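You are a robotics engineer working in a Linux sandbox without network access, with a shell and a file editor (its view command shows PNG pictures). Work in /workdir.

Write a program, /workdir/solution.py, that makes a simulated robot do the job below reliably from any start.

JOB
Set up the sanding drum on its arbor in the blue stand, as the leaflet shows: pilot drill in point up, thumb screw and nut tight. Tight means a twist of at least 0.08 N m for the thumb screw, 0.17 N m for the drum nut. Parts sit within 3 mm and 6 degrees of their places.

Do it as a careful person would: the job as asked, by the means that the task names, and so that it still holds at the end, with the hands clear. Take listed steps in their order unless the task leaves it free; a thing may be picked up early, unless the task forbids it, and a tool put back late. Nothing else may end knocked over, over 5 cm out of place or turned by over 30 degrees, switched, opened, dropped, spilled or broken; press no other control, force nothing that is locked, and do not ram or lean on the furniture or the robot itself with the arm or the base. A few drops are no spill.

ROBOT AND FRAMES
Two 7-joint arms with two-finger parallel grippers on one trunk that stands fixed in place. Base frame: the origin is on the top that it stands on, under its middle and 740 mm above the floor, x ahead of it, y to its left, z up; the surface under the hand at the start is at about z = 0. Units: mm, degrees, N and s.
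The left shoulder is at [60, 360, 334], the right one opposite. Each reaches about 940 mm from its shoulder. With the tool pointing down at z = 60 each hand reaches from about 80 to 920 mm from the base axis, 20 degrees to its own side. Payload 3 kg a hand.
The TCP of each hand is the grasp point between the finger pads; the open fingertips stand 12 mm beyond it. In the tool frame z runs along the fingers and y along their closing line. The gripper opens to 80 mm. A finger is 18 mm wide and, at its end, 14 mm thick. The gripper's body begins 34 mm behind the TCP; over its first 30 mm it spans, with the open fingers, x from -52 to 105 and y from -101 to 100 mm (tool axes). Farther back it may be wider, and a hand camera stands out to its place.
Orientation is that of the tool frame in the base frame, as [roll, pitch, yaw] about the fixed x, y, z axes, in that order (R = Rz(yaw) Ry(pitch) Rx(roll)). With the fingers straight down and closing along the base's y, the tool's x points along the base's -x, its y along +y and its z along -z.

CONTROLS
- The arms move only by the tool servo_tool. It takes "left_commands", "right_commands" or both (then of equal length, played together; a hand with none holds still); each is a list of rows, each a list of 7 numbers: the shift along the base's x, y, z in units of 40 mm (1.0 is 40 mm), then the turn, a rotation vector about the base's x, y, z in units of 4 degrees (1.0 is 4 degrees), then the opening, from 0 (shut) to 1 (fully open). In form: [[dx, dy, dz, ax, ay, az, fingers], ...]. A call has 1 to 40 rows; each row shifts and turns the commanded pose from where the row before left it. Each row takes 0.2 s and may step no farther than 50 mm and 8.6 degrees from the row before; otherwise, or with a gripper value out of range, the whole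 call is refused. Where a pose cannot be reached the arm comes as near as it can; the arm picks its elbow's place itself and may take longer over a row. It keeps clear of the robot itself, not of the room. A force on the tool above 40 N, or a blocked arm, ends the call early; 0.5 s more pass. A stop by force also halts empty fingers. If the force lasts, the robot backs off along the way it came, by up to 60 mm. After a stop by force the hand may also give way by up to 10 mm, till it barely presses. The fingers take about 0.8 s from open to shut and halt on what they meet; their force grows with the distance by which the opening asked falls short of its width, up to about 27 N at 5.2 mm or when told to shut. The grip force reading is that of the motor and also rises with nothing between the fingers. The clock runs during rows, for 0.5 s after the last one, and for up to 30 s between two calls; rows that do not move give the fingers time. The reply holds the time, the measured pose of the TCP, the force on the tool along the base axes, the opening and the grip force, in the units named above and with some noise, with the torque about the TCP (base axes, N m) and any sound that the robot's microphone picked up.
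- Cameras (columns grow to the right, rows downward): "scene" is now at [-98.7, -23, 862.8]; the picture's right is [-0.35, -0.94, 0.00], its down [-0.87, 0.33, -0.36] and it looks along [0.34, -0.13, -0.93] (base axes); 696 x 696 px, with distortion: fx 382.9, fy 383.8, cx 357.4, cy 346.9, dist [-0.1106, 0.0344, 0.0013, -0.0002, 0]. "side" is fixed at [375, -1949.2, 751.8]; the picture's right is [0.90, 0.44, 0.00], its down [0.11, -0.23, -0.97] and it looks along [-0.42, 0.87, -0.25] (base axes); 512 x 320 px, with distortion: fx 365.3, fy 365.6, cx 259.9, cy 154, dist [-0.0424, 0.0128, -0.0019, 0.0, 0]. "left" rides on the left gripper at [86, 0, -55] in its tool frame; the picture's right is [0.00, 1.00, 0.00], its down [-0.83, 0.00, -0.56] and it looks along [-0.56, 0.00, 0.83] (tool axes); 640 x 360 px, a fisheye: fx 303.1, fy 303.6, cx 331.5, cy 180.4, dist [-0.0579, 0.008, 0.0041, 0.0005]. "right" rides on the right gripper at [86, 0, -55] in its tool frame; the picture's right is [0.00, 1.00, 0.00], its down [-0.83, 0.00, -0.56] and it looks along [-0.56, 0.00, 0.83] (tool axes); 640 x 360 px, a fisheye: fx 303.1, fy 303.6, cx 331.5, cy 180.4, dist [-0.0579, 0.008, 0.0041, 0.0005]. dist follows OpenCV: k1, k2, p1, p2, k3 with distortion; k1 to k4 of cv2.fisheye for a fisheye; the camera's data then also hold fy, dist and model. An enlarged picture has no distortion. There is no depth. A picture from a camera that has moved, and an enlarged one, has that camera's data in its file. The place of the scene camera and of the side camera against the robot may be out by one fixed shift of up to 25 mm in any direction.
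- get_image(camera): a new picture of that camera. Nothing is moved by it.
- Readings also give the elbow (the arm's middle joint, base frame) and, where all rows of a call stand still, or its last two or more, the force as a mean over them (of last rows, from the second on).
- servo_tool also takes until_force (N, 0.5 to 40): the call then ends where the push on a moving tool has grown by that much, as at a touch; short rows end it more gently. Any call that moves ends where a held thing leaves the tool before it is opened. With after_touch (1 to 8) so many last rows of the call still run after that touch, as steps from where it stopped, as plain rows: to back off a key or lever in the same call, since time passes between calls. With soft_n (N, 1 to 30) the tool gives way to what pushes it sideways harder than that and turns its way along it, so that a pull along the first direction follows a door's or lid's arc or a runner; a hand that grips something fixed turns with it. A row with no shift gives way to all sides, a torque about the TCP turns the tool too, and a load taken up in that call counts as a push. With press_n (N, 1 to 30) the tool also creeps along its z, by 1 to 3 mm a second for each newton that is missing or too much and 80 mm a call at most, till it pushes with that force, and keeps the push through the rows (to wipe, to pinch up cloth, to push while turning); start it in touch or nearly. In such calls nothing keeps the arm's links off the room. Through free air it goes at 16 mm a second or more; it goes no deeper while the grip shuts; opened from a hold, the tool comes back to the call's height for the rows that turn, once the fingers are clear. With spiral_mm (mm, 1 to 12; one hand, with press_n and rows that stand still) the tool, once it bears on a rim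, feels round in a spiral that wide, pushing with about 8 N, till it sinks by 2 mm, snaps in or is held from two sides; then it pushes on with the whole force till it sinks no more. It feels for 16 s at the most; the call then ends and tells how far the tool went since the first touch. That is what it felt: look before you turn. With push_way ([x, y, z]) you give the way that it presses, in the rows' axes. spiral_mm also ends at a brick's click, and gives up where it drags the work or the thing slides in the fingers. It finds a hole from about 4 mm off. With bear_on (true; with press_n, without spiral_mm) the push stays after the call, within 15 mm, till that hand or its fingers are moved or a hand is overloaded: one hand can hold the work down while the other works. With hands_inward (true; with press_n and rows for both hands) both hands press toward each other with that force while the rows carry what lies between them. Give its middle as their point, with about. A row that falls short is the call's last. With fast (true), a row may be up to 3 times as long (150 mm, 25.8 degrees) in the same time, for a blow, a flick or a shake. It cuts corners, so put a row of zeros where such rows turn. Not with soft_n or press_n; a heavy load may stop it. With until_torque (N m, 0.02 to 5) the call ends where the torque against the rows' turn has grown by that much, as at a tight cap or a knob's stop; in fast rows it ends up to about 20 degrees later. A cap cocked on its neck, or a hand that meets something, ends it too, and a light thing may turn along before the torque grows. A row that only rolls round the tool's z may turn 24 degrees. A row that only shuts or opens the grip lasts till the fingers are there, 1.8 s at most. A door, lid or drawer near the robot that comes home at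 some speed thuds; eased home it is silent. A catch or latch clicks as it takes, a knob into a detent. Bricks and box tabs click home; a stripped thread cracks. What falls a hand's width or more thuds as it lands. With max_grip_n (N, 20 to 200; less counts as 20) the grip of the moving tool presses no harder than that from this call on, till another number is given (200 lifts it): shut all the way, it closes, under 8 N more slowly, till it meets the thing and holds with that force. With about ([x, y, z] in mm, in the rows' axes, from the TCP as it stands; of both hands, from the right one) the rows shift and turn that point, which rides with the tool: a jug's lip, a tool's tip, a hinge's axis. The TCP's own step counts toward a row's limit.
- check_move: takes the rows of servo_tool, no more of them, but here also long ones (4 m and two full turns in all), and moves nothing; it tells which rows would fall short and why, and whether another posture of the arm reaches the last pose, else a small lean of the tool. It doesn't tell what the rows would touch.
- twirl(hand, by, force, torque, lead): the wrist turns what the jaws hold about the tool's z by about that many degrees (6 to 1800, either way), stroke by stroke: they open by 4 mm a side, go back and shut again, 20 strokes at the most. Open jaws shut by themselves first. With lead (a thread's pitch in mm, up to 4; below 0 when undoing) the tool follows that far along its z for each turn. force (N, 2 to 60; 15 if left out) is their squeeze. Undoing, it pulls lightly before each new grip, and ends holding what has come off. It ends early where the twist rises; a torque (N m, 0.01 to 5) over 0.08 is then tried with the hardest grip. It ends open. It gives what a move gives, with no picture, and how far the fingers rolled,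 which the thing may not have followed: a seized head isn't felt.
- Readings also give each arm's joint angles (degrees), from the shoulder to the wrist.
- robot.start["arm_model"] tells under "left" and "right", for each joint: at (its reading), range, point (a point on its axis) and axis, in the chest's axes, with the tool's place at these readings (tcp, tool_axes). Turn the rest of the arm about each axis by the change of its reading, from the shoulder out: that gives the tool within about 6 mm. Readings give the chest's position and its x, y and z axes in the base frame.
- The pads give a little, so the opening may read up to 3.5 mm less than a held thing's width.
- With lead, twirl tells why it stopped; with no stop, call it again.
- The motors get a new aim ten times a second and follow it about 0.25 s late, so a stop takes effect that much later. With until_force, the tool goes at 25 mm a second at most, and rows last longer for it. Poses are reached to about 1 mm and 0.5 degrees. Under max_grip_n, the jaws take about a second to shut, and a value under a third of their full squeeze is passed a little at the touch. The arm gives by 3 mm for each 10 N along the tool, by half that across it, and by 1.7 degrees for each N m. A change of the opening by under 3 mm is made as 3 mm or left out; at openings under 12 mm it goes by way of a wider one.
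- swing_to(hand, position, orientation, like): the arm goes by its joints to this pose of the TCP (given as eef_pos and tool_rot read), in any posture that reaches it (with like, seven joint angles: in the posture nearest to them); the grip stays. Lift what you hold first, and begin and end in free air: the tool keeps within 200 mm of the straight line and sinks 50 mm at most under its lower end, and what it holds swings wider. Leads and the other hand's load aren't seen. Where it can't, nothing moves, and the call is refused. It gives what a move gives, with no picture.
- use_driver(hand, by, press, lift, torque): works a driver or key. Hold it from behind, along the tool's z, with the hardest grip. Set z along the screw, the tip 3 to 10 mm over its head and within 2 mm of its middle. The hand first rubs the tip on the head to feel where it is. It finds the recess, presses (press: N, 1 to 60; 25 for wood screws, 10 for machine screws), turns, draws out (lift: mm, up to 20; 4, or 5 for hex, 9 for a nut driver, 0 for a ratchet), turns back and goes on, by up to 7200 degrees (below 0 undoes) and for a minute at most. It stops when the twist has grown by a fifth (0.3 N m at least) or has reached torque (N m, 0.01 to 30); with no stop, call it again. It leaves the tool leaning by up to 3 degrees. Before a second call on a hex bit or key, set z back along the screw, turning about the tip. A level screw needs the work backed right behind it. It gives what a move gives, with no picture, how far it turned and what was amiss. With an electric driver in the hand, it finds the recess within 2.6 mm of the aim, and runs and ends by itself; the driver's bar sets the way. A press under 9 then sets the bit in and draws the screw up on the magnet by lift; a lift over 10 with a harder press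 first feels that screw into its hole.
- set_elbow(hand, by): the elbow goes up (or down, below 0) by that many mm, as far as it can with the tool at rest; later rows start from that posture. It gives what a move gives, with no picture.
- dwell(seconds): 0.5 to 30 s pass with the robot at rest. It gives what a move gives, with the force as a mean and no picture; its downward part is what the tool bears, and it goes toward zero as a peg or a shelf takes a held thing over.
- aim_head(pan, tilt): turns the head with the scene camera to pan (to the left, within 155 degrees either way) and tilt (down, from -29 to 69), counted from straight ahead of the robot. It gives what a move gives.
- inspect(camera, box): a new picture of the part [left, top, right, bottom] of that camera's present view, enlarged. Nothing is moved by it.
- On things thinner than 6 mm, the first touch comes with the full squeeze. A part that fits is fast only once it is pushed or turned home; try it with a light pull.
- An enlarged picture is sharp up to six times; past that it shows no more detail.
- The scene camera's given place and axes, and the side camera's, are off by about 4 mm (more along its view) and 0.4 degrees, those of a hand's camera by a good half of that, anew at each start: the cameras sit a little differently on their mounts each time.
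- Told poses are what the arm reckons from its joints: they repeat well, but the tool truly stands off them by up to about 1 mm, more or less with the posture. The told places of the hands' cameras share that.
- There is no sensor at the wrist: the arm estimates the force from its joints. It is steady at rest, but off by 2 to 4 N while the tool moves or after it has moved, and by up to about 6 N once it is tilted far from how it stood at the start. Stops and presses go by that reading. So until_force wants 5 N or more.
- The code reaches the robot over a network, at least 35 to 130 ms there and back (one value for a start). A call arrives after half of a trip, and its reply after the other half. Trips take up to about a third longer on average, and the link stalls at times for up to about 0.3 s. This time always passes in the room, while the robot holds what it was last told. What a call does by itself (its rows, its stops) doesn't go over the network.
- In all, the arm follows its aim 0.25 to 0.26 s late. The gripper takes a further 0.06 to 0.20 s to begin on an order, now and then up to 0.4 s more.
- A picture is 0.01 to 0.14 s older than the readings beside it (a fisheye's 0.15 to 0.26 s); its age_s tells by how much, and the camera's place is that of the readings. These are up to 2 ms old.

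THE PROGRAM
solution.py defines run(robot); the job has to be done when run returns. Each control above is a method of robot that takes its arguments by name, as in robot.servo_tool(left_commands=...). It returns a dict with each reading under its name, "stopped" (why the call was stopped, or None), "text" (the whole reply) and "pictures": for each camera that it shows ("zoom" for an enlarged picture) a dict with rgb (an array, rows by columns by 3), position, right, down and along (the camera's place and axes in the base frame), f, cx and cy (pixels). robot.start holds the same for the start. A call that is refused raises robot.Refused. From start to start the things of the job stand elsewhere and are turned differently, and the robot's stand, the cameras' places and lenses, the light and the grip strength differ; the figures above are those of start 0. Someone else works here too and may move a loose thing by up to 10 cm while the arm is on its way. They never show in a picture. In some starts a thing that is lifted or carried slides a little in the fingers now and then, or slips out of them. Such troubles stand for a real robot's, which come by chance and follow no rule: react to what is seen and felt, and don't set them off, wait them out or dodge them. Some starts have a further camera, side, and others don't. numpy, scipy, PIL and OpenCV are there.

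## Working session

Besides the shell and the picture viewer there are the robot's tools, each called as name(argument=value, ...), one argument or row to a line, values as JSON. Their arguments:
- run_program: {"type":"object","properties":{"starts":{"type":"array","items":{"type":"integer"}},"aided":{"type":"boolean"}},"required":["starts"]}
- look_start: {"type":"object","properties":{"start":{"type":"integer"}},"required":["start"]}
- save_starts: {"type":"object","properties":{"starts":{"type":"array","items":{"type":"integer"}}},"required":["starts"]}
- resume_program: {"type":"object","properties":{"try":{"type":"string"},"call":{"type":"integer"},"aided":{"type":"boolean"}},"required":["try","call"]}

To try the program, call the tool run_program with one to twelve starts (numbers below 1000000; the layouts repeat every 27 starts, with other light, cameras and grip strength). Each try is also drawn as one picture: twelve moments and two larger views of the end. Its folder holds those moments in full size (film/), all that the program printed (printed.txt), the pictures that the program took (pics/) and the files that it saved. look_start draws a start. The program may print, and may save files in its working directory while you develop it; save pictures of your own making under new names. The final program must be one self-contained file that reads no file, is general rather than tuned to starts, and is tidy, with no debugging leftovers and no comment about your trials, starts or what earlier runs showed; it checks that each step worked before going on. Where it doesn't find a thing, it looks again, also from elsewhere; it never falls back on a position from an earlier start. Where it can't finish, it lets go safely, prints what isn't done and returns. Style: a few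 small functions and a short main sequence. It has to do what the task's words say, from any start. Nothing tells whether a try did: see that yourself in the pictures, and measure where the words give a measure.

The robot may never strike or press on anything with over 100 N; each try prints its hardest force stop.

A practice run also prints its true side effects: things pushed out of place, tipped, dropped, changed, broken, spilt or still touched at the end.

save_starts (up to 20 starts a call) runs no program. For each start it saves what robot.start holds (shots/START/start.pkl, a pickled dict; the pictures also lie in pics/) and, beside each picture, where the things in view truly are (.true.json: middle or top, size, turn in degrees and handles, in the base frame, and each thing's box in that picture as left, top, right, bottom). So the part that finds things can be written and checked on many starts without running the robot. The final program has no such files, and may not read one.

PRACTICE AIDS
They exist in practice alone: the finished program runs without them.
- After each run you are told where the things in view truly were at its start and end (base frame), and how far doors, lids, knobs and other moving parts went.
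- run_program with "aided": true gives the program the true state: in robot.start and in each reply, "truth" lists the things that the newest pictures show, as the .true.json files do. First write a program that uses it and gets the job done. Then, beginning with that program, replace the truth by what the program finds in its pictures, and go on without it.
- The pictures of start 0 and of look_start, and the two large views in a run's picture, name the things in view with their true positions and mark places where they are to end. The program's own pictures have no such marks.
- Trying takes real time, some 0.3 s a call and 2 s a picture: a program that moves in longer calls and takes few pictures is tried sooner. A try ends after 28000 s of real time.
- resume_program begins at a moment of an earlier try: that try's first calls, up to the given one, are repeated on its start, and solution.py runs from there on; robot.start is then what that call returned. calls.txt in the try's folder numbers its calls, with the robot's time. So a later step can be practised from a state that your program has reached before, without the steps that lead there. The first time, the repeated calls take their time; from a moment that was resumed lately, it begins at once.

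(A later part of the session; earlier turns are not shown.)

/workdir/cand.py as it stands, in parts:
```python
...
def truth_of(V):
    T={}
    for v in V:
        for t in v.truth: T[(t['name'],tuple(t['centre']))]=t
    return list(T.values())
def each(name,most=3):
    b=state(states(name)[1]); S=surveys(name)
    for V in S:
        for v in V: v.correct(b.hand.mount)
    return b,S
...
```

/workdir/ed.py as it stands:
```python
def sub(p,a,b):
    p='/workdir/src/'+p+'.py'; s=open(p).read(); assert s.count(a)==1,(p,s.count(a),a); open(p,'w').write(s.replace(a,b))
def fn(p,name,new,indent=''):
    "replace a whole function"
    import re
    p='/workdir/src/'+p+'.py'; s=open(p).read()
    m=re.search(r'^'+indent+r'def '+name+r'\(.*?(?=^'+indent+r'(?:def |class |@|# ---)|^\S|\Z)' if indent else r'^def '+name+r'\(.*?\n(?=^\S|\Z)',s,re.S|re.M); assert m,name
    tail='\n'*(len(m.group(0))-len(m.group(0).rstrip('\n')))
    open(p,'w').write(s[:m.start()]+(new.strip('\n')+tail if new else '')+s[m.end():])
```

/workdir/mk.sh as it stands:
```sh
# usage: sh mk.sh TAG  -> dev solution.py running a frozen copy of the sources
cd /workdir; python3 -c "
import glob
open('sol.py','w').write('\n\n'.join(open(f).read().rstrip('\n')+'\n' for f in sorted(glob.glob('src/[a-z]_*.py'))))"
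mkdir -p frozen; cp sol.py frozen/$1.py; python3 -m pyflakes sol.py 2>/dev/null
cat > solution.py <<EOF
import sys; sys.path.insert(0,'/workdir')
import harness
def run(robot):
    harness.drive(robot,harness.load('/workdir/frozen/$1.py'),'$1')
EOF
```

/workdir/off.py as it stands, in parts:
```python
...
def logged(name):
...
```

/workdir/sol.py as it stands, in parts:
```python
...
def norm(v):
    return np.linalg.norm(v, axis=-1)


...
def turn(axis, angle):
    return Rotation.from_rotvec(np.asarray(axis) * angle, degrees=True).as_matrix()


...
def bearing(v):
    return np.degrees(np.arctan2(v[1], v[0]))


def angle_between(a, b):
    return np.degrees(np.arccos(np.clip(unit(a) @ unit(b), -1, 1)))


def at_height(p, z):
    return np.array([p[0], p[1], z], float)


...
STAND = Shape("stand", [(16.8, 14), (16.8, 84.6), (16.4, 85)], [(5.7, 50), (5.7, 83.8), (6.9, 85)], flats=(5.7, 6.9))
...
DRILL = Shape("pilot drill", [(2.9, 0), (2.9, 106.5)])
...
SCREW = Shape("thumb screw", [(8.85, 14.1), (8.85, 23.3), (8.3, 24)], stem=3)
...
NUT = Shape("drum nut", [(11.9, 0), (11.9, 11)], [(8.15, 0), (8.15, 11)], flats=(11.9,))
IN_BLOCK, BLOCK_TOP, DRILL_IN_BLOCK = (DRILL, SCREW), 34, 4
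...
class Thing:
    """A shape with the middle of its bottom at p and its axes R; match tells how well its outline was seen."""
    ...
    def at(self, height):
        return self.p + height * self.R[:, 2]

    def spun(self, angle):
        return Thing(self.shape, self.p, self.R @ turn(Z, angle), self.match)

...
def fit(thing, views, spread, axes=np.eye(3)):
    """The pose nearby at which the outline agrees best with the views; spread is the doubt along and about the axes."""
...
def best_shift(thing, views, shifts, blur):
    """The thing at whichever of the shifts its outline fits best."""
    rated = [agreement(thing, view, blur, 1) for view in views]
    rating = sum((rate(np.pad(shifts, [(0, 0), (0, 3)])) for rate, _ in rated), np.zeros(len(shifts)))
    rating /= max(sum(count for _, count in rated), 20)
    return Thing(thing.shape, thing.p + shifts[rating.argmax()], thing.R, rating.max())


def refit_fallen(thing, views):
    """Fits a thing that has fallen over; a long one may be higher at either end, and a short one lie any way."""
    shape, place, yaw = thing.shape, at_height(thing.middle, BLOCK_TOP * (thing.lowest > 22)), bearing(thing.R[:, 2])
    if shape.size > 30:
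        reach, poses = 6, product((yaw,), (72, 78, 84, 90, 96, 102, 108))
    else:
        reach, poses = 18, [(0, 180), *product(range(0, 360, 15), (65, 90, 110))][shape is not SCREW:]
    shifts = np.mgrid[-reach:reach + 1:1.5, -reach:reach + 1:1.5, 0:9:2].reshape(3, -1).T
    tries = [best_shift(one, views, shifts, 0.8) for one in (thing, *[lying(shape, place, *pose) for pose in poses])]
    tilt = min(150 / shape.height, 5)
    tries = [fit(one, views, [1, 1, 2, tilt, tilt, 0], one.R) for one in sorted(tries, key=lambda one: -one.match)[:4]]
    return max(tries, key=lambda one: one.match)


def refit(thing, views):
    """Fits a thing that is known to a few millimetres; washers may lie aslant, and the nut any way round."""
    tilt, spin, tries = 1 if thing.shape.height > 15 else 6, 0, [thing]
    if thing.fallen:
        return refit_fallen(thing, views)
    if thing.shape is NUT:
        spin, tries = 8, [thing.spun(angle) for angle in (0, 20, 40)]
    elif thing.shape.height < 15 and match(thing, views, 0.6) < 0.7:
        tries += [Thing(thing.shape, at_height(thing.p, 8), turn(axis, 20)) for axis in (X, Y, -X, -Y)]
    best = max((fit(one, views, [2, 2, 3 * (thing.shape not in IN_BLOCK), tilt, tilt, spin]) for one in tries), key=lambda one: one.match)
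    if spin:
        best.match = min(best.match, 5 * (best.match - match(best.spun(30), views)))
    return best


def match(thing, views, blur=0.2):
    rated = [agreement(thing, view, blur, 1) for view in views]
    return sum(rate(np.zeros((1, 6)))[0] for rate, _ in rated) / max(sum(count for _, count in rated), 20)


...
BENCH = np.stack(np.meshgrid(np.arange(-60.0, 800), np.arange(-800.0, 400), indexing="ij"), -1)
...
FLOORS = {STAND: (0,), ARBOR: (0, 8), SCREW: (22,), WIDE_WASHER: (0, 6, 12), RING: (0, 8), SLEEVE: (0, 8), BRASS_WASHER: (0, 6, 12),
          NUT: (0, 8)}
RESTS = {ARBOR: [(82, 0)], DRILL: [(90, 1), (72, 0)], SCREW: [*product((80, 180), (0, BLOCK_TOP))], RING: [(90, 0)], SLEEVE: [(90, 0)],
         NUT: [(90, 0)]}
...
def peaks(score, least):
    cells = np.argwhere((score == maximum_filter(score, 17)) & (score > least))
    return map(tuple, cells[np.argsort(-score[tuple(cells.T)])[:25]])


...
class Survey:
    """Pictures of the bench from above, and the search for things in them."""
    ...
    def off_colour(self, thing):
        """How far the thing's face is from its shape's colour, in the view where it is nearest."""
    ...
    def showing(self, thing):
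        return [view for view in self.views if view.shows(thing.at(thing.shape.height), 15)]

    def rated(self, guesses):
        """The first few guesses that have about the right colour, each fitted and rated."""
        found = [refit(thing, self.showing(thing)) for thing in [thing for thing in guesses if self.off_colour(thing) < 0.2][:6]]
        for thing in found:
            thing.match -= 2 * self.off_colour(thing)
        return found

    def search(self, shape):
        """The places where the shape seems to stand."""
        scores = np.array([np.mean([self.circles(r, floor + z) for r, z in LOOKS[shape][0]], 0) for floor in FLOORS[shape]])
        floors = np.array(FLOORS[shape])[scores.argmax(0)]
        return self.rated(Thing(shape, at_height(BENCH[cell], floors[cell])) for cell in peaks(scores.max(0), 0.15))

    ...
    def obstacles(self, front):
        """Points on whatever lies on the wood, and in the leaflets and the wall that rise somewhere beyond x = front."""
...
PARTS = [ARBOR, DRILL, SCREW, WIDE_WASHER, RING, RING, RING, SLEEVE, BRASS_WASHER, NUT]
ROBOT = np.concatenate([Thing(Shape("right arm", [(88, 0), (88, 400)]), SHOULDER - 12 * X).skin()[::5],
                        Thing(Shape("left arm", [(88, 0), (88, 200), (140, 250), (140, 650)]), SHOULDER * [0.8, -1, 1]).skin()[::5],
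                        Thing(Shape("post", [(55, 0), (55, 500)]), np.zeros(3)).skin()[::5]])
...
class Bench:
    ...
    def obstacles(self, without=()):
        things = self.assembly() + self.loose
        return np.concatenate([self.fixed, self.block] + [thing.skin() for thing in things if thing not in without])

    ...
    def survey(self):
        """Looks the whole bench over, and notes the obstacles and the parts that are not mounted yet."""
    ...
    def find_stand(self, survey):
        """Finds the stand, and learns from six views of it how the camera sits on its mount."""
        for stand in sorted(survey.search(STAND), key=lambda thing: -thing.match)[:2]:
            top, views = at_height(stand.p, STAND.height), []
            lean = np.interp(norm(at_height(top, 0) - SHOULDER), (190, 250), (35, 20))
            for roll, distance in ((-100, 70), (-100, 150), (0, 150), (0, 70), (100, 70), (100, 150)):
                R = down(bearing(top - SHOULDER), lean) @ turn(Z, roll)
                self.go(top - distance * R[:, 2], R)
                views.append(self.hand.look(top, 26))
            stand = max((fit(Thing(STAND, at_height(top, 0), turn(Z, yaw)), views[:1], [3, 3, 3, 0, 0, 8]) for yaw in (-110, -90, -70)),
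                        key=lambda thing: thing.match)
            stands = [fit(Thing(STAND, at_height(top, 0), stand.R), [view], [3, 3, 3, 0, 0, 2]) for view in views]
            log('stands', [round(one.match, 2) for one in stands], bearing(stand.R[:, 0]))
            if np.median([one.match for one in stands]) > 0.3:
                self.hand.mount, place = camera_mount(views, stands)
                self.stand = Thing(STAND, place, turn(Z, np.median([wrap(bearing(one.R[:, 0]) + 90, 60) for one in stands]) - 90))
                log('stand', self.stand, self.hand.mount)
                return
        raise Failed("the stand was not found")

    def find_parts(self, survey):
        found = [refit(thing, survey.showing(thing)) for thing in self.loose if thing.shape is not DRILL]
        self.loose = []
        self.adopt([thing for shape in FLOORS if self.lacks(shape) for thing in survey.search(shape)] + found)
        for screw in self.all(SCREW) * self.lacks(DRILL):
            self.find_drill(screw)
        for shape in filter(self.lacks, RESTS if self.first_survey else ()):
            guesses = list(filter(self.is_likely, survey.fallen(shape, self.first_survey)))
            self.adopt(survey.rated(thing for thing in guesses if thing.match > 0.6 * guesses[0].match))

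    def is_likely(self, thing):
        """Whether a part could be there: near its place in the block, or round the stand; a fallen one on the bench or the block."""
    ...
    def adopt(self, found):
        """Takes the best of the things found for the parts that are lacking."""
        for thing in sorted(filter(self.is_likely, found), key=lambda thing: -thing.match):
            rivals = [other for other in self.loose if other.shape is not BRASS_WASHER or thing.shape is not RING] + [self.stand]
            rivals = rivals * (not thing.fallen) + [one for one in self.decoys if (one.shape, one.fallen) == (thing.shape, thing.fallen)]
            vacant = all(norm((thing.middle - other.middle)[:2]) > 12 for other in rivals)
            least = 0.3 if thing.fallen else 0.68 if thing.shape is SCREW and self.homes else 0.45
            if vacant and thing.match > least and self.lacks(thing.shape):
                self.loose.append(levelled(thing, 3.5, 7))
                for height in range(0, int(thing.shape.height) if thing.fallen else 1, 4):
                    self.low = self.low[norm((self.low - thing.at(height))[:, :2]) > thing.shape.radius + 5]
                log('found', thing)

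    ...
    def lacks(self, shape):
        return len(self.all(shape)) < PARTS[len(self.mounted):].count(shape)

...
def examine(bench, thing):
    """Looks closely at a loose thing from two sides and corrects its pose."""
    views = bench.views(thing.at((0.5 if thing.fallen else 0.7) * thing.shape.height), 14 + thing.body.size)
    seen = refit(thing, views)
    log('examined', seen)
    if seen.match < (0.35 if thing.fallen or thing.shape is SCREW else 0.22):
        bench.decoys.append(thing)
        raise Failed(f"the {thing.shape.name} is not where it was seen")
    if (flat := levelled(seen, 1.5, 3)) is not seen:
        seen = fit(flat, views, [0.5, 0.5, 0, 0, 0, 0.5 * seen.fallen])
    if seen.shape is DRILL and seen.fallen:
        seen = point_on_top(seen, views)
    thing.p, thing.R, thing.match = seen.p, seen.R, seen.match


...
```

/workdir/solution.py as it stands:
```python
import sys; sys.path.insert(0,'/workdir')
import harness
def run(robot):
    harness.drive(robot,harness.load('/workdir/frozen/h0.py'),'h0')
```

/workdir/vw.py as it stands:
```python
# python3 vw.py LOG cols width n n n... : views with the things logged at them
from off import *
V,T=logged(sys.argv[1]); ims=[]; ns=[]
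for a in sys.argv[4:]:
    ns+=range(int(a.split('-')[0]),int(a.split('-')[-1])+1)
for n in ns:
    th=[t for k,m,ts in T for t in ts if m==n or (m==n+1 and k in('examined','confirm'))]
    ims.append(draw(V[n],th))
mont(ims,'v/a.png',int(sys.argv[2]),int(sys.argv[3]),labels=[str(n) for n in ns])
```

```bash
cd /workdir && cat > /tmp/e.py <<'EOF'
from ed import *
sub('b_shapes','''        reach, poses = 6, product((yaw,), (72, 78, 84, 90, 96, 102, 108))
    else:
        reach, poses = 18, [(0, 180), *product(range(0, 360, 15), (65, 90, 110))][shape is not SCREW:]
''','''        reach, poses = 6, product([yaw], range(72, 109, 6))
    elif shape is SCREW:
        reach, poses = 18, [(0, 180), *product(range(0, 360, 15), (65, 90, 110))]
    else:
        reach, poses = 18, product(range(0, 180, 15), [90])
''')
fn('b_shapes','refit','''
def refit_standing(thing, views):
    """Fits a thing that stands; washers may lie aslant, and the nut any way round."""
    tilt, spin, tries = 1 if thing.shape.height > 15 else 6, 0, [thing]
    if thing.shape is NUT:
        spin, tries = 8, [thing.spun(angle) for angle in (0, 20, 40)]
    elif thing.shape.height < 15 and match(thing, views, 0.6) < 0.7:
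        tries += [Thing(thing.shape, at_height(thing.p, 8), turn(axis, 20)) for axis in (X, Y, -X, -Y)]
    return max((fit(one, views, [2, 2, 3 * (thing.shape not in IN_BLOCK), tilt, tilt, spin]) for one in tries), key=lambda one: one.match)


def refit(thing, views):
    """Fits a thing that is known to a few millimetres; an outline that does almost as well shifted or turned counts little."""
    seen = (refit_fallen if thing.fallen else refit_standing)(thing, views)
    shifted = best_shift(seen, views, np.array([3 * turn(Z, angle)[0] for angle in range(0, 360, 30)]), 0.2)
    limits = [] if seen.shape is DRILL else [0.17 + 4 * (seen.match - shifted.match)]
    if seen.shape is NUT and not thing.fallen:
        limits.append(5 * (seen.match - match(seen.spun(30), views)))
    return Thing(seen.shape, seen.p, seen.R, min([seen.match, *limits]))
''')
sub('c_survey','''        """The first few guesses that have about the right colour, each fitted and rated."""
        found = [refit(thing, self.showing(thing)) for thing in [thing for thing in guesses if self.off_colour(thing) < 0.2][:6]]
''','''        """The first few guesses that have about the right colour, each fitted and rated; more for washers, which may lie aslant."""
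        guesses = enumerate(thing for thing in guesses if self.off_colour(thing) < 0.2)
        found = [refit(thing, self.showing(thing)) for rank, thing in guesses if rank < (16 if thing.shape.height < 5 else 6)]
''')
sub('c_survey','''        """The places where the shape seems to stand."""''','''        """The places where the shape seems to stand, the best first."""''')
sub('c_survey','''        return self.rated(Thing(shape, at_height(BENCH[cell], floors[cell])) for cell in peaks(scores.max(0), 0.15))''',
'''        return [Thing(shape, at_height(BENCH[cell], floors[cell])) for cell in peaks(scores.max(0), 0.15)]''')
sub('c_survey','[:25])','[:40])')
sub('d_bench','sorted(survey.search(STAND), key','sorted(survey.rated(survey.search(STAND)), key')
sub('d_bench','''        self.adopt([thing for shape in FLOORS if self.lacks(shape) for thing in survey.search(shape)] + found)
''','''        for shape in filter(self.lacks, FLOORS):
            found += survey.rated(filter(self.is_likely, survey.search(shape)))
        self.adopt(found)
''')
sub('e_handling','''    if seen.match < (0.35 if thing.fallen or thing.shape is SCREW else 0.22):''','''    if seen.match < (0.35 if thing.fallen or thing.shape is SCREW else 0.22) or not bench.is_likely(seen):''')
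EOF
python3 /tmp/e.py; sh mk.sh h0; sed -n '/STEP mount brass/,/STEP mount drum/p' logs/g1_15.txt | cut -c1-150 | grep -v -E "in hand|short|stopped" | head -40
```

```text
1006s c512 v122 STEP mount brass washer 97.50
1012s c516 v124 examined <washer [ 397.2 -277.7   -0.8] t2.1 m0.82 err[ 0.2 -0.7 -1.3] T(t0 y-59)>
1012s c516 v124 plan brass washer 0.89 0.00
1020s c519 v125 last look <washer [ 397.4 -277.9    0. ] t0.0 m0.82 err[ 0.4 -0.9 -0.5] T(t0 y-59)> 1.08 [0.2  0.21 0.  ]
1026s c523 v125 gripped 32.60 [-0.41  0.   13.1 ]
1028s c525 v126 place risks 0.00 0 29
1052s c547 v138 found <nut [ 371.1 -451.9   -0.4] t6.4 m0.87 err[ 0.  -0.5 -1. ] T(t0 y60)>
1052s c547 v138 found <washer [550.  -98.4  12.1] t44.0 m0.84 err[-0.1 -0.3 -1.8] T(t120 y24)>
1070s c551 v140 examined <washer [550.  -99.   14.2] t60.0 m0.82 y-178 err[-0.3 -1.1 -0. ] T(t120 y24)>
1070s c551 v140 plan brass washer inf None
1070s c551 v140 plan brass washer inf None
1089s c555 v142 examined <washer [547.5 -99.5  16. ] t120.2 m0.88 y2 err[-0.2 -1.5  0.2] T(t120 y24)>
1089s c555 v142 rescue brass washer inf None None None
1089s c555 v142 PRINT Trying again: the brass washer cannot be gripped
1120s c575 v154 found <washer [547.4 -98.1  15.2] t120.0 m0.91 y1 err[-0.3 -0.1 -0.5] T(t120 y24)>
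1120s c575 v154 found <nut [ 371.4 -452.2   -0.1] t5.5 m0.87 err[ 0.  -0.6 -0.6] T(t0 y60)>
1148s c579 v156 examined <washer [547.5 -99.   15.3] t120.1 m0.92 y2 err[-0.2 -1.  -0.5] T(t120 y24)>
1148s c579 v156 rescue brass washer inf None None None
1148s c579 v156 PRINT Trying again: the brass washer cannot be gripped
1184s c601 v168 found <nut [ 370.8 -452.6   -0.4] t4.1 m0.86 err[-0.1 -1.  -0.9] T(t0 y60)>
1184s c601 v168 found <washer [550.  -98.6  12.2] t44.1 m0.82 err[-0.1 -0.5 -1.8] T(t120 y24)>
1214s c605 v170 examined <washer [550.3 -98.8  13.7] t59.7 m0.87 y-179 err[-0.  -0.8 -0.6] T(t120 y24)>
1214s c605 v170 plan brass washer inf None
1214s c605 v170 plan brass washer inf None
1230s c609 v172 examined <washer [547.7 -99.1  15.4] t119.6 m0.92 y2 err[ 0.  -1.  -0.4] T(t120 y24)>
1230s c609 v172 rescue brass washer inf None None None
1230s c609 v172 PRINT Trying again: the brass washer cannot be gripped
1259s c629 v184 found <washer [547.6 -98.2  15.5] t120.4 m0.91 y1 err[-0.1 -0.1 -0.3] T(t120 y24)>
1259s c629 v184 found <nut [ 371.2 -452.4   -0.5] t3.4 m0.88 err[ 0.1 -0.7 -1. ] T(t0 y60)>
1288s c633 v186 examined <washer [547.6 -99.   15.2] t120.0 m0.92 y2 err[-0.1 -0.9 -0.5] T(t120 y24)>
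1288s c633 v186 rescue brass washer inf None None None
1288s c633 v186 PRINT Trying again: the brass washer cannot be gripped
1318s c653 v198 found <nut [ 369.7 -453.    -0.2] t2.2 m0.85 err[-1.4 -1.2 -0.7] T(t0 y60)>
1318s c653 v198 found <washer [549.4 -97.3  10.2] t14.8 m0.70 err[ 0.5  0.3 -3.3] T(t120 y24)>
1353s c659 v200 examined <washer [549.8 -98.9  14.1] t44.0 m0.69 err[-0.3 -0.9  0.2] T(t120 y24)>
1353s c659 v200 plan brass washer 14.04 35.00
1368s c664 v201 last look <washer [549.8 -99.3  14.1] t44.0 m0.81 err[-0.2 -1.3  0.2] T(t120 y24)> 1.18 [ 0.01 -0.41  0.03]
1376s c670 v201 gripped 32.60 [-7.97  0.   13.02]
1379s c672 v202 place risks 0.00 0 27
1385s c677 v204 holder <spindle [ 354.8 -135.8   55. ] t0.0 m0.52 err[-0.2 -0.8  0. ] T(t0 y-90)> [-0.21  0.07  0.  ]Traceback (most recent call last):
  File "/tmp/e.py", line 40, in <module>
    sub('c_survey','[:25])','[:40])')
    ~~~^^^^^^^^^^^^^^^^^^^^^^^^^^^^^^
  File "/workdir/ed.py", line 2, in sub
    p='/workdir/src/'+p+'.py'; s=open(p).read(); assert s.count(a)==1,(p,s.count(a),a); open(p,'w').write(s.replace(a,b))
                                                        ^^^^^^^^^^^^^
AssertionError: ('/workdir/src/c_survey.py', 0, '[:25])')
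```

```bash
cd /workdir && cat > /tmp/e.py <<'EOF'
from ed import *
sub('c_survey','[:25]]','[:40]]')
sub('d_bench','sorted(survey.search(STAND), key','sorted(survey.rated(survey.search(STAND)), key')
sub('d_bench','''        self.adopt([thing for shape in FLOORS if self.lacks(shape) for thing in survey.search(shape)] + found)
''','''        for shape in filter(self.lacks, FLOORS):
            found += survey.rated(filter(self.is_likely, survey.search(shape)))
        self.adopt(found)
''')
sub('e_handling','''    if seen.match < (0.35 if thing.fallen or thing.shape is SCREW else 0.22):''','''    if seen.match < (0.35 if thing.fallen or thing.shape is SCREW else 0.22) or not bench.is_likely(seen):''')
sub('d_bench','''        if thing.fallen:
            fits = to_fixed''','''        if thing.fallen and thing.shape in RESTS:
            fits = to_fixed''')
sub('d_bench','''                for height in range(0, int(thing''','''                self.fixed = self.fixed[norm(self.fixed - thing.middle) > (thing.shape.radius + 25) * (thing.shape.height < 5)]
                for height in range(0, int(thing''')
EOF
python3 /tmp/e.py; sh mk.sh h0; cat > tsv.py <<'EOF'
"replay find_parts on logged surveys"
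from cand import *
import sol
name=sys.argv[1]; b,S=each(name); ks=[int(k) for k in sys.argv[2:]]; first=Survey(S[0]); b0=b
for k in ks:
    T=truth_of(S[k]); b=copy(b0); b.loose=[]; b.decoys=[]
    st=[t for t in T if t['name'] in SHAPES and norm(np.array(t['centre'][:2])-b.stand.p[:2])<20 and t['centre'][2]>80]
    b.mounted=[Thing(s,b.stand.p) for s in PARTS[:len(st)]]; b.first_survey=first if k else None
    b.find_drill=lambda s:None
    s=Survey(S[k]); t0=time.process_time(); b.low,tall=s.obstacles(b.stand.p[0]+110); b.fixed=np.concatenate([ROBOT,tall]); b.find_parts(s)
    out=[]
    for t in b.loose:
        n=[x for x in T if x['name']==t.shape.name]; d=min([norm(t.at(t.shape.height/2)-x['centre']) for x in n],default=99)
        out.append(f"{t.shape.name.split()[0 if 'wash' in t.shape.name else -1]} {t.match:.2f}"+(f" FALSE{t.p.round()} t{t.tilt:.0f}" if d>6 else ''))
    print(name,k,len(st),'%.0fs'%(time.process_time()-t0),out,'LACK',[s.name for s in set(PARTS) if b.lacks(s) and s is not DRILL],flush=True)
    for v in S[k]: v.fields={}
EOF
export OMP_NUM_THREADS=1; (python3 tsv.py g1_16 0 1 2 13; python3 tsv.py g1_15 1 2 7; python3 tsv.py g1_1 0 1) > /tmp/c1.txt 2>&1 & sleep 2; (python3 tsv.py g1_8 0 1 2 16; python3 tsv.py g1_14 0 1 2 9) > /tmp/c2.txt 2>&1 & sleep 560; cat /tmp/c1.txt /tmp/c2.txt
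```

```text
g1_16 0 0 44s ['brass 0.90', 'screw 0.86', 'nut 0.81', 'ring 0.73', 'sleeve 0.73', 'wide 0.69', 'ring 0.69', 'ring 0.69', 'arbor 0.68'] LACK []
g1_16 1 3 34s ['brass 0.85', 'nut 0.82', 'sleeve 0.79', 'ring 0.72', 'ring 0.70', 'wide 0.67', 'ring 0.54'] LACK []
g1_16 2 3 43s ['brass 0.92', 'nut 0.81', 'ring 0.71', 'ring 0.71', 'wide 0.70', 'sleeve 0.70', 'ring 0.66'] LACK []
g1_16 13 4 25s ['brass 0.87', 'nut 0.82', 'sleeve 0.77', 'ring 0.71', 'ring 0.69', 'ring 0.49'] LACK []
g1_15 1 3 48s ['brass 0.95', 'nut 0.87', 'ring 0.73', 'wide 0.72', 'ring 0.70', 'ring 0.55', 'sleeve 0.51'] LACK []
g1_15 2 3 51s ['brass 0.94', 'ring 0.82', 'nut 0.80', 'wide 0.73', 'ring 0.67', 'ring 0.64', 'sleeve 0.54'] LACK []
g1_15 7 8 13s ['nut 0.83', 'brass 0.68'] LACK []
g1_1 0 0 35s ['brass 0.96', 'nut 0.86', 'screw 0.86', 'ring 0.78', 'arbor 0.77', 'ring 0.76', 'wide 0.73', 'ring 0.68', 'sleeve 0.65'] LACK []
g1_1 1 0 72s ['brass 0.96', 'nut 0.86', 'screw 0.85', 'sleeve 0.75', 'arbor 0.75', 'ring 0.73', 'ring 0.72', 'wide 0.71', 'ring 0.66', 'drill 0.80 FALSE[396. 157.   3.] t90'] LACK []
g1_8 0 0 46s ['brass 0.91', 'wide 0.89', 'screw 0.86', 'nut 0.83', 'ring 0.80', 'sleeve 0.77', 'ring 0.76', 'arbor 0.57', 'ring 0.45'] LACK []
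g1_8 1 6 38s ['brass 0.88', 'sleeve 0.86', 'nut 0.78'] LACK ['rubber ring']
g1_8 2 6 25s ['brass 0.89', 'sleeve 0.77', 'nut 0.67', 'ring 0.48'] LACK []
g1_8 16 7 18s ['sleeve 0.86', 'nut 0.81', 'brass 0.51 FALSE[464. 307.   7.] t42'] LACK []
g1_14 0 0 54s ['brass 0.94', 'wide 0.90', 'screw 0.86', 'nut 0.80', 'sleeve 0.77', 'ring 0.74', 'ring 0.73', 'arbor 0.71', 'ring 0.68'] LACK []
g1_14 1 3 45s ['brass 0.95', 'wide 0.93', 'nut 0.82', 'sleeve 0.79', 'ring 0.77', 'ring 0.76', 'ring 0.68'] LACK []
g1_14 2 3 40s ['brass 0.94', 'wide 0.90', 'sleeve 0.82', 'nut 0.77', 'ring 0.75', 'ring 0.71', 'ring 0.70'] LACK []
g1_14 9 8 15s ['brass 0.86', 'nut 0.79'] LACK []
```

```bash
cd /workdir; sh mk.sh h1
```

```text
(no output)
```

run_program(
  starts=[8,11,14,16,31,34,40],
  aided=true,
)

```text
start 8: the program ran to its end; ended at 1281 s after 659 calls; force stops 0; side effects: none; picture: runs/050_start8/film.png
truly, at the start (base frame, mm): sanding arbor middle [624.0, 168.0, 55.0], turned 149.0 degrees; pilot drill middle [305.0, 110.0, 59.0], turned 90.0 degrees; wide washer middle [499.0, 157.0, 2.0], turned 71.0 degrees; rubber ring middle [419.0, -241.0, 6.0], turned -155.0 degrees; rubber ring middle [183.0, -83.0, 6.0], turned -107.0 degrees; rubber ring middle [333.0, -197.0, 6.0], turned -164.0 degrees; sanding sleeve middle [404.0, -354.0, 18.0], turned 84.0 degrees; brass washer middle [408.0, -261.0, 10.0], turned -75.0 degrees; thumb screw middle [305.0, 60.0, 34.0], turned 90.0 degrees; drum nut middle [464.0, -88.0, 6.0], turned 15.0 degrees; leaflet middle [640.0, -106.0, 133.0], turned -92.0 degrees; spur plate middle [442.0, 340.0, 14.0], turned -90.0 degrees; inner plate middle [355.0, 340.0, 14.0], turned -90.0 degrees; inner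 plate middle [280.0, 340.0, 14.0], turned -90.0 degrees; lock collar middle [465.0, 467.0, 6.0], turned 90.0 degrees
truly, at the end (base frame, mm): sanding arbor middle [355.0, -85.0, 110.0], turned -90.0 degrees; pilot drill middle [355.0, -84.0, 144.0], turned 93.0 degrees; wide washer middle [355.0, -85.0, 115.0], turned 69.0 degrees; rubber ring middle [356.0, -85.0, 147.0], turned -132.0 degrees; rubber ring middle [356.0, -85.0, 123.0], turned -108.0 degrees; rubber ring middle [356.0, -85.0, 135.0], turned -167.0 degrees; sanding sleeve middle [356.0, -85.0, 135.0], turned 102.0 degrees; brass washer middle [356.0, -85.0, 154.0], turned -19.0 degrees; thumb screw middle [355.0, -100.0, 97.0], turned 0.0 degrees; drum nut middle [355.0, -85.0, 161.0], turned 26.0 degrees; pin link middle [265.0, 810.0, 29.0], turned -90.0 degrees; chain roller middle [250.0, 671.0, 13.0], turned 90.0 degrees; chain roller middle [250.0, 607.0, 13.0], turned 90.0 degrees
Trying again: the brass washer has moved
Trying again: the brass washer does not go into its place
The sanding drum is set up.
/workdir/logs/h1_8

start 11: the program ran to its end; ended at 2210 s after 983 calls; force stops 0; side effects: none; picture: runs/050_start11/film.png
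truly, at the start (base frame, mm): sanding arbor middle [169.0, -107.0, 55.0], turned 148.0 degrees; pilot drill middle [255.0, -190.0, 59.0], turned 90.0 degrees; wide washer middle [334.0, -173.0, 2.0], turned 113.0 degrees; rubber ring middle [344.0, -551.0, 6.0], turned 159.0 degrees; rubber ring middle [397.0, -460.0, 6.0], turned -18.0 degrees; rubber ring middle [227.0, -535.0, 6.0], turned -143.0 degrees; sanding sleeve middle [174.0, -627.0, 18.0], turned 73.0 degrees; brass washer middle [408.0, -466.0, 14.0], turned 40.0 degrees; thumb screw middle [255.0, -240.0, 34.0], turned 90.0 degrees; drum nut middle [305.0, -489.0, 6.0], turned -69.0 degrees; leaflet middle [582.0, -421.0, 133.0], turned -88.0 degrees; spur plate middle [392.0, 40.0, 14.0], turned -90.0 degrees; inner plate middle [305.0, 40.0, 14.0], turned -90.0 degrees; lock collar middle [415.0, 167.0, 6.0], turned 90.0 degrees; leaflet middle [589.0, 275.0, 133.0], turned -90.0 degrees; lock collar middle [415.0, 225.0, 6.0], turned 90.0 degrees
truly, at the end (base frame, mm): sanding arbor middle [305.0, -385.0, 110.0], turned -151.0 degrees; pilot drill middle [305.0, -384.0, 144.0], turned 40.0 degrees; wide washer middle [334.0, -173.0, 2.0], turned 113.0 degrees; rubber ring middle [344.0, -551.0, 6.0], turned 159.0 degrees; rubber ring middle [397.0, -460.0, 6.0], turned -18.0 degrees; rubber ring middle [227.0, -535.0, 6.0], turned -143.0 degrees; sanding sleeve middle [174.0, -627.0, 18.0], turned 73.0 degrees; brass washer middle [408.0, -466.0, 14.0], turned 40.0 degrees; thumb screw middle [475.0, -381.0, 9.0], turned -179.0 degrees; drum nut middle [305.0, -489.0, 6.0], turned -69.0 degrees; leaflet middle [582.0, -421.0, 133.0], turned -88.0 degrees
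Trying again: the thumb screw does not go into its place
Trying again: the thumb screw does not go into its place
Trying again: the thumb screw does not go into its place
Trying again: the thumb screw does not get tight
Trying again: the thumb screw cannot be gripped
Trying again: the thumb screw cannot be gripped
Trying again: the thumb screw cannot be gripped
Trying again: the thumb screw is not where it was seen
Trying again: the thumb screw cannot be gripped
Trying again: the thumb screw cannot be gripped
Trying again: the thumb screw cannot be gripped
Trying again: the thumb screw cannot be gripped
Trying again: the thumb screw cannot be gripped
Trying again: no thumb screw was found
Stopped: the thumb screw could not be mounted. Not done: thumb screw, wide washer, rubber ring, rubber ring, rubber ring, sanding sleeve, brass washer, drum nut
/workdir/logs/h1_11

start 14: the program ran to its end; ended at 1357 s after 709 calls; force stops 1, the hardest at 40 N; side effects: none; picture: runs/050_start14/film.png
truly, at the start (base frame, mm): sanding arbor middle [154.0, 114.0, 55.0], turned -36.0 degrees; pilot drill middle [255.0, 110.0, 59.0], turned 90.0 degrees; wide washer middle [466.0, 123.0, 2.0], turned 87.0 degrees; rubber ring middle [172.0, -294.0, 6.0], turned -23.0 degrees; rubber ring middle [250.0, -232.0, 6.0], turned 26.0 degrees; rubber ring middle [308.0, -303.0, 6.0], turned -135.0 degrees; sanding sleeve middle [153.0, -72.0, 18.0], turned 130.0 degrees; brass washer middle [340.0, -147.0, 6.0], turned 81.0 degrees; thumb screw middle [255.0, 60.0, 34.0], turned 90.0 degrees; drum nut middle [178.0, -220.0, 6.0], turned 134.0 degrees; leaflet middle [549.0, -148.0, 133.0], turned -80.0 degrees; spur plate middle [392.0, 340.0,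 14.0], turned -90.0 degrees; inner plate middle [305.0, 340.0, 14.0], turned -90.0 degrees; lock collar middle [415.0, 467.0, 6.0], turned 90.0 degrees
truly, at the end (base frame, mm): sanding arbor middle [305.0, -85.0, 110.0], turned -90.0 degrees; wide washer middle [305.0, -85.0, 115.0], turned 83.0 degrees; rubber ring middle [305.0, -85.0, 147.0], turned 22.0 degrees; rubber ring middle [305.0, -85.0, 123.0], turned -141.0 degrees; sanding sleeve middle [305.0, -85.0, 135.0], turned 126.0 degrees; brass washer middle [305.0, -85.0, 154.0], turned 79.0 degrees; thumb screw middle [305.0, -101.0, 97.0], turned 180.0 degrees; pin link middle [215.0, 810.0, 29.0], turned -90.0 degrees; leaflet middle [549.0, -148.0, 133.0], turned -80.0 degrees; chain roller middle [200.0, 671.0, 13.0], turned 90.0 degrees; bush link middle [305.0, 810.0, 17.0], turned -90.0 degrees; chain roller middle [200.0, 607.0, 13.0], turned 90.0 degrees
Trying again: the wide washer is not between the fingers
Trying again: stopped in row 6 (right hand): the held thing left the tool; the commanded pose is now the measured one
The sanding drum is set up.
/workdir/logs/h1_14

start 16: the program ran to its end; ended at 1153 s after 628 calls; force stops 2, the hardest at 40 N; side effects: none; picture: runs/050_start16/film.png
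truly, at the start (base frame, mm): sanding arbor middle [268.0, 199.0, 55.0], turned 16.0 degrees; pilot drill middle [305.0, 110.0, 59.0], turned 90.0 degrees; wide washer middle [423.0, 194.0, 10.0], turned 112.0 degrees; rubber ring middle [412.0, -183.0, 6.0], turned -82.0 degrees; rubber ring middle [373.0, 44.0, 6.0], turned -103.0 degrees; rubber ring middle [226.0, 21.0, 6.0], turned 54.0 degrees; sanding sleeve middle [464.0, -338.0, 18.0], turned 50.0 degrees; brass washer middle [501.0, 31.0, 2.0], turned -144.0 degrees; thumb screw middle [305.0, 60.0, 34.0], turned 90.0 degrees; drum nut middle [247.0, -92.0, 6.0], turned -143.0 degrees; leaflet middle [639.0, -85.0, 133.0], turned -90.0 degrees; spur plate middle [442.0, 340.0, 14.0], turned -90.0 degrees; leaflet middle [639.0, 575.0, 133.0], turned -90.0 degrees; lock collar middle [465.0, 467.0, 6.0], turned 90.0 degrees; inner plate middle [355.0, 340.0, 14.0], turned -90.0 degrees; lock collar middle [465.0, 525.0, 6.0], turned 90.0 degrees
truly, at the end (base frame, mm): sanding arbor middle [355.0, -85.0, 110.0], turned -90.0 degrees; pilot drill middle [355.0, -85.0, 144.0], turned 87.0 degrees; wide washer middle [355.0, -85.0, 115.0], turned 136.0 degrees; rubber ring middle [355.0, -85.0, 123.0], turned -71.0 degrees; rubber ring middle [355.0, -85.0, 135.0], turned -100.0 degrees; rubber ring middle [355.0, -85.0, 147.0], turned 62.0 degrees; sanding sleeve middle [355.0, -85.0, 135.0], turned 46.0 degrees; brass washer middle [355.0, -85.0, 154.0], turned -158.0 degrees; thumb screw middle [355.0, -101.0, 97.0], turned 0.0 degrees; drum nut middle [355.0, -85.0, 161.0], turned -173.0 degrees
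The sanding drum is set up.
/workdir/logs/h1_16

start 31: the program ran to its end; ended at 2485 s after 1263 calls; force stops 1, the hardest at 40 N; side effects: none; picture: runs/050_start31/film.png
truly, at the start (base frame, mm): sanding arbor middle [158.0, 140.0, 55.0], turned 63.0 degrees; pilot drill middle [255.0, 110.0, 59.0], turned 90.0 degrees; wide washer middle [324.0, 99.0, 2.0], turned 89.0 degrees; rubber ring middle [370.0, -307.0, 6.0], turned 147.0 degrees; rubber ring middle [115.0, -177.0, 6.0], turned 72.0 degrees; rubber ring middle [226.0, -194.0, 6.0], turned -153.0 degrees; sanding sleeve middle [376.0, -212.0, 18.0], turned -102.0 degrees; brass washer middle [301.0, -41.0, 13.0], turned -76.0 degrees; thumb screw middle [255.0, 60.0, 34.0], turned 90.0 degrees; drum nut middle [385.0, -79.0, 6.0], turned 100.0 degrees; leaflet middle [531.0, -102.0, 133.0], turned -89.0 degrees; spur plate middle [392.0, 340.0, 14.0], turned -90.0 degrees
truly, at the end (base frame, mm): sanding arbor middle [305.0, -85.0, 110.0], turned -90.0 degrees; pilot drill middle [306.0, -85.0, 144.0], turned 144.0 degrees; wide washer middle [306.0, -85.0, 115.0], turned 90.0 degrees; rubber ring middle [306.0, -85.0, 123.0], turned 147.0 degrees; rubber ring middle [306.0, -85.0, 147.0], turned 62.0 degrees; rubber ring middle [306.0, -85.0, 135.0], turned -160.0 degrees; sanding sleeve middle [305.0, -85.0, 135.0], turned -129.0 degrees; brass washer middle [-1956.0, -55.0, -723.0], turned -176.0 degrees; thumb screw middle [305.0, -101.0, 97.0], turned 0.0 degrees; drum nut middle [305.0, -85.0, 158.0], turned -139.0 degrees; chain roller middle [200.0, 671.0, 13.0], turned 90.0 degrees; leaflet middle [537.0, -92.0, 133.0], turned -88.0 degrees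; chain roller middle [200.0, 607.0, 13.0], turned 90.0 degrees
Trying again: the brass washer cannot be gripped
Trying again: stopped (right hand): the held thing left the tool; the commanded pose is now the measured one
Trying again: the wide washer is not where it was seen
Trying again: no brass washer was found
Trying again: the brass washer is not where it was seen
Trying again: the brass washer is not where it was seen
Trying again: no brass washer was found
Trying again: no brass washer was found
Trying again: the arm does not reach its aim
Trying again: no drum nut was found
Trying again: no drum nut was found
Trying again: no drum nut was found
Trying again: the drum nut cannot be gripped
Trying again: the drum nut is not where it was seen
Trying again: no drum nut was found
Trying again: no drum nut was found
Trying again: no drum nut was found
Trying again: no drum nut was found
Trying again: no drum nut was found
The sanding drum is set up.
/workdir/logs/h1_x480

start 34: the program ran to its end; ended at 2215 s after 1172 calls; force stops 0; side effects: none; picture: runs/050_start34/film.png
truly, at the start (base frame, mm): sanding arbor middle [331.0, -81.0, 55.0], turned 160.0 degrees; pilot drill middle [205.0, 10.0, 59.0], turned 90.0 degrees; wide washer middle [301.0, 96.0, 8.0], turned 82.0 degrees; rubber ring middle [287.0, -266.0, 6.0], turned -37.0 degrees; rubber ring middle [269.0, -359.0, 6.0], turned -89.0 degrees; rubber ring middle [197.0, -346.0, 6.0], turned 131.0 degrees; sanding sleeve middle [389.0, -437.0, 18.0], turned 27.0 degrees; brass washer middle [137.0, 65.0, 2.0], turned 157.0 degrees; thumb screw middle [205.0, -40.0, 34.0], turned 90.0 degrees; drum nut middle [318.0, -361.0, 6.0], turned 174.0 degrees; leaflet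 middle [540.0, -178.0, 133.0], turned -90.0 degrees
truly, at the end (base frame, mm): sanding arbor middle [255.0, -185.0, 110.0], turned -89.0 degrees; pilot drill middle [256.0, -184.0, 144.0], turned 77.0 degrees; wide washer middle [255.0, -185.0, 116.0], turned 116.0 degrees; rubber ring middle [256.0, -184.0, 147.0], turned -16.0 degrees; rubber ring middle [255.0, -185.0, 123.0], turned -73.0 degrees; rubber ring middle [255.0, -185.0, 135.0], turned 128.0 degrees; sanding sleeve middle [255.0, -185.0, 135.0], turned 124.0 degrees; brass washer middle [256.0, -184.0, 155.0], turned -168.0 degrees; thumb screw middle [255.0, -200.0, 97.0], turned -179.0 degrees; drum nut middle [454.0, -525.0, 12.0], turned -41.0 degrees; leaflet middle [540.0, -178.0, 133.0], turned -90.0 degrees
Trying again: the arm does not reach its aim
Trying again: something is in the fingers' way at the rubber ring
Trying again: something is in the fingers' way at the rubber ring
Trying again: stopped in row 9 (right hand): the held thing left the tool; the commanded pose is now the measured one
Trying again: no drum nut was found
Trying again: no drum nut was found
Trying again: no drum nut was found
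Trying again: no drum nut was found
Trying again: no drum nut was found
Trying again: no drum nut was found
Trying again: no drum nut was found
Trying again: no drum nut was found
Trying again: no drum nut was found
Trying again: no drum nut was found
Trying again: no drum nut was found
Trying again: no drum nut was found
Trying again: the drum nut is not where it was seen
Stopped: the drum nut could not be mounted. Not done: drum nut
/workdir/logs/h1_x395

start 40: the program ran to its end; ended at 1524 s after 782 calls; force stops 2, the hardest at 48 N; side effects: none; picture: runs/050_start40/film.png
truly, at the start (base frame, mm): sanding arbor middle [404.0, -356.0, 55.0], turned -171.0 degrees; pilot drill middle [305.0, -140.0, 59.0], turned 90.0 degrees; wide washer middle [539.0, -104.0, 2.0], turned 55.0 degrees; rubber ring middle [405.0, -545.0, 6.0], turned 34.0 degrees; rubber ring middle [168.0, -626.0, 6.0], turned 126.0 degrees; rubber ring middle [249.0, -266.0, 6.0], turned -16.0 degrees; sanding sleeve middle [313.0, -452.0, 18.0], turned 128.0 degrees; brass washer middle [459.0, -411.0, 2.0], turned 93.0 degrees; thumb screw middle [305.0, -190.0, 34.0], turned 90.0 degrees; drum nut middle [465.0, -355.0, 6.0], turned 76.0 degrees; leaflet middle [607.0, -434.0, 133.0], turned -87.0 degrees; spur plate middle [442.0, 90.0, 14.0], turned -90.0 degrees; inner plate middle [355.0, 90.0, 14.0], turned -90.0 degrees; inner plate middle [280.0, 90.0, 14.0], turned -90.0 degrees; lock collar middle [465.0, 217.0, 6.0], turned 90.0 degrees
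truly, at the end (base frame, mm): sanding arbor middle [355.0, -335.0, 110.0], turned -93.0 degrees; pilot drill middle [355.0, -335.0, 144.0], turned 77.0 degrees; wide washer middle [355.0, -335.0, 115.0], turned 69.0 degrees; rubber ring middle [355.0, -334.0, 135.0], turned -148.0 degrees; rubber ring middle [355.0, -335.0, 123.0], turned 133.0 degrees; rubber ring middle [355.0, -334.0, 147.0], turned 171.0 degrees; sanding sleeve middle [355.0, -335.0, 135.0], turned 101.0 degrees; brass washer middle [355.0, -334.0, 154.0], turned 74.0 degrees; thumb screw middle [354.0, -350.0, 97.0], turned 177.0 degrees; drum nut middle [355.0, -335.0, 161.0], turned 112.0 degrees; leaflet middle [607.0, -434.0, 133.0], turned -87.0 degrees
Trying again: the rubber ring has moved
Trying again: stopped in row 2 (right hand): the held thing left the tool; the commanded pose is now the measured one
The sanding drum is set up.
/workdir/logs/h1_x331
```

```bash
cd /workdir; sed -n '/STEP mount sanding arbor/,/STEP mount pilot/p' logs/h1_11.txt | cut -c1-160 | grep -v -E "short|stopped"; grep -h SOUND logs/h1_*.txt | cut -c1-120 | head
```

```text
85s c43 v19 STEP mount sanding arbor 0
113s c47 v21 examined <arbor [ 168.5 -107.4    0.1] t0.3 m0.61 err[-0.3 -0.2  0.1] T(t0 y148)>
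118s c49 v22 hole 0.07 70.00 <arbor [ 168.3 -107.2    0. ] t0.0 m0.42 err[-0.7 -0.2  0. ] T(t0 y148)>
123s c51 v23 hole 0.07 70.00 <arbor [ 168.9 -106.5    0. ] t0.0 m0.31 err[-0.1  0.5  0. ] T(t0 y148)>
133s c55 v24 hole 0.07 70.00 <arbor [ 167.9 -107.7    0. ] t0.0 m0.33 err[-1.1 -0.7  0. ] T(t0 y148)>
142s c59 v25 hole 0.07 70.00 <arbor [ 169.1 -106.9    0. ] t0.0 m0.42 err[0.1 0.1 0. ] T(t0 y148)>
147s c61 v26 hole 0.09 -90.00 <arbor [ 168.9 -106.9    0. ] t0.0 m0.58 err[-0.1  0.1  0. ] T(t0 y148)>
147s c61 v26 plan sanding arbor 17.95 35.00
154s c64 v27 last look <arbor [ 169.1 -106.9    0. ] t0.0 m0.63 err[ 0.1  0.1 -0. ] T(t0 y148)> 1.06 [0.29 0.2  0.  ]
163s c70 v27 gripped 15.30 [-58.92   0.    87.29]
163s c71 v28 in hand <arbor [ 169.  -106.6    0. ] t0.0 m0.63 err[-0.   0.4 -0. ] T(t0 y148)> change 0.79 [-0.29 -0.6   0.01] 0.05 0.46 0.46 w 15.30 TRUE[-27.4 
165s c72 v28 place risks 8.90 300 3
172s c76 v29 in hand <arbor [ 321.9 -363.5   96.4] t0.2 m0.40 err[-1.3 -0.6  1.4] T(t0 y-161)> change 1.16 [-0.99  0.38  1.95] 0.20 0.40 0.44 w 15.10 TRUE[-30.3
172s c77 v30 holder <stand [ 304.7 -385.1    0. ] t0.0 m0.31> [-0.15 -0.05  0.  ]
179s c83 v30 slid 33.14 F [ 0.1  0.7 -2.8] M [-0.19  0.39 -0.27]
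181s c84 v30 twisted 5 32.95
183s c85 v30 twisted -5 33.35
186s c87 v30 twisted 10 5.54
199s c95 v32 confirm <arbor [ 304.7 -384.7   54.7] t0.1 m0.56 err[-0.4  0.3 -0.3] T(t0 y-150)> [ 0.01 -0.43 -0.26]
204s c97 v33 hole 0.03 -139.11 <arbor [ 304.7 -385.    54.7] t0.1 m0.37 err[-0.3 -0.  -0.3] T(t0 y-150)>
208s c99 v34 hole 0.05 10.89 <arbor [ 304.4 -384.6   54.7] t0.1 m0.38 err[-0.7  0.4 -0.3] T(t0 y-150)>
210s c101 v35 hole 0.05 10.89 <arbor [ 304.7 -384.9   54.7] t0.1 m0.44 err[-0.4  0.1 -0.3] T(t0 y-150)>
215s c103 v36 hole 0.05 10.89 <arbor [ 304.7 -385.2   54.7] t0.1 m0.55 err[-0.4 -0.2 -0.3] T(t0 y-150)>
218s c105 v37 hole 0.05 10.89 <arbor [ 304.8 -385.5   54.7] t0.1 m0.57 err[-0.3 -0.5 -0.3] T(t0 y-150)>
218s c105 v37 STEP mount pilot drill 34
1334s c705 v156 SOUND heard: thud
372s c157 v49 SOUND heard: thud
376s c158 v49 SOUND heard: thud
```

```bash
cd /workdir && sed -n '/STEP clear/,/STEP mount sanding arbor/p' logs/h1_x480.txt | cut -c1-170 | grep -v -E "short|stopped" | tail -32
```

```text
307s c135 v45 plan drum nut 1.59 0.00
307s c135 v45 plan sanding sleeve 0.69 0.00
307s c135 v45 plan rubber ring 2.88 10.00
307s c135 v45 plan rubber ring 0.04 0.00
307s c135 v45 plan brass washer inf None
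307s c135 v45 plan brass washer 14.02 20.00
344s c141 v47 examined <washer [300.8 -41.   11. ] t10.8 m0.66 err[ 0.   0.1 -0.5] T(t11 y-76)>
344s c141 v47 plan brass washer 20.34 35.00
359s c146 v48 last look <washer [301.3 -41.3  11. ] t10.8 m0.76 err[ 0.5 -0.3 -0.6] T(t11 y-76)> 1.15 [ 0.5  -0.39 -0.08]
368s c153 v48 gripped 32.30 [-8.82  0.   13.64]
368s c154 v49 in hand <washer [301.  -41.2  11. ] t10.8 m0.76 err[ 0.2 -0.1 -0.5] T(t11 y-76)> change 0.32 [ 0.33 -0.15  0.01] 0.04 0.69 0.69 w 32.30 TRUE[-7.9  0.2 11.9]
372s c157 v49 SOUND heard: thud
376s c158 v49 SOUND heard: thud
381s c159 v49 STEP clear_the_stand
400s c179 v61 found <washer [325.   99.    0.7] t1.5 m0.93 err[1.  0.  0.2] T(t0 y89)>
400s c179 v61 found <screw [255.6  60.2  22. ] t0.0 m0.89 err[0.6 0.2 0. ] T(t0 y90)>
400s c179 v61 found <nut [ 396.9 -364.6    0.4] t12.2 m0.87 err[ 0.8  2.3 -0.2] T(t0 y-129)>
400s c179 v61 found <sleeve [ 376.4 -211.9    0.3] t0.2 m0.81 err[0.4 0.1 0.3] T(t0 y-102)>
400s c179 v61 found <ring [ 444.8 -368.    -0.3] t3.2 m0.76 err[ 0.5  0.8 -0.3] T(t0 y-153)>
400s c179 v61 found <arbor [158.5 140.5  -0. ] t0.3 m0.74 err[ 0.7  0.3 -0. ] T(t0 y63)>
400s c179 v61 found <ring [ 115.6 -177.     0.3] t1.2 m0.74 err[ 0.6 -0.1  0.3] T(t0 y72)>
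400s c179 v61 found <ring [ 370.7 -306.9    1.1] t3.0 m0.72 err[ 0.5 -0.2  1.1] T(t0 y147)>
440s c185 v63 rod 0.30 0.09
440s c185 v63 found <drill [255.  109.2   4. ] t0.4 m0.72 err[ 0.3 -0.5  0. ] T(t0 y90)>
440s c185 v63 plan wide washer 2.57 10.00
440s c185 v63 plan drum nut 1.36 0.00
440s c185 v63 plan sanding sleeve 0.70 0.00
440s c185 v63 plan rubber ring 1.17 0.00
440s c185 v63 plan rubber ring 18.06 35.00
440s c185 v63 plan rubber ring inf None
440s c185 v63 plan rubber ring 2.87 10.00
440s c185 v63 STEP mount sanding arbor 0
```

```bash
cd /workdir && python3 - <<'EOF'
from st import *
V,T=logged('h1_11')
for n in (22,23,24,25,26,33,34,35,36,37):
    p=np.array([169,-107,42.] if n<30 else [305,-385,97.]); d=V[n].origin-p; print(n,round(bearing(d)),round(90-angle_between(d,Z)),round(norm(d)),end=' | ')
EOF
python3 vw.py h1_11 5 250 33-37
```

```text
22 19 52 221 | 23 -120 65 192 | 24 40 20 191 | 25 83 76 172 | 26 -40 63 287 | 33 -162 82 223 | 34 -41 20 191 | 35 -41 52 221 | 36 40 63 288 | 37 101 63 287 | 
```

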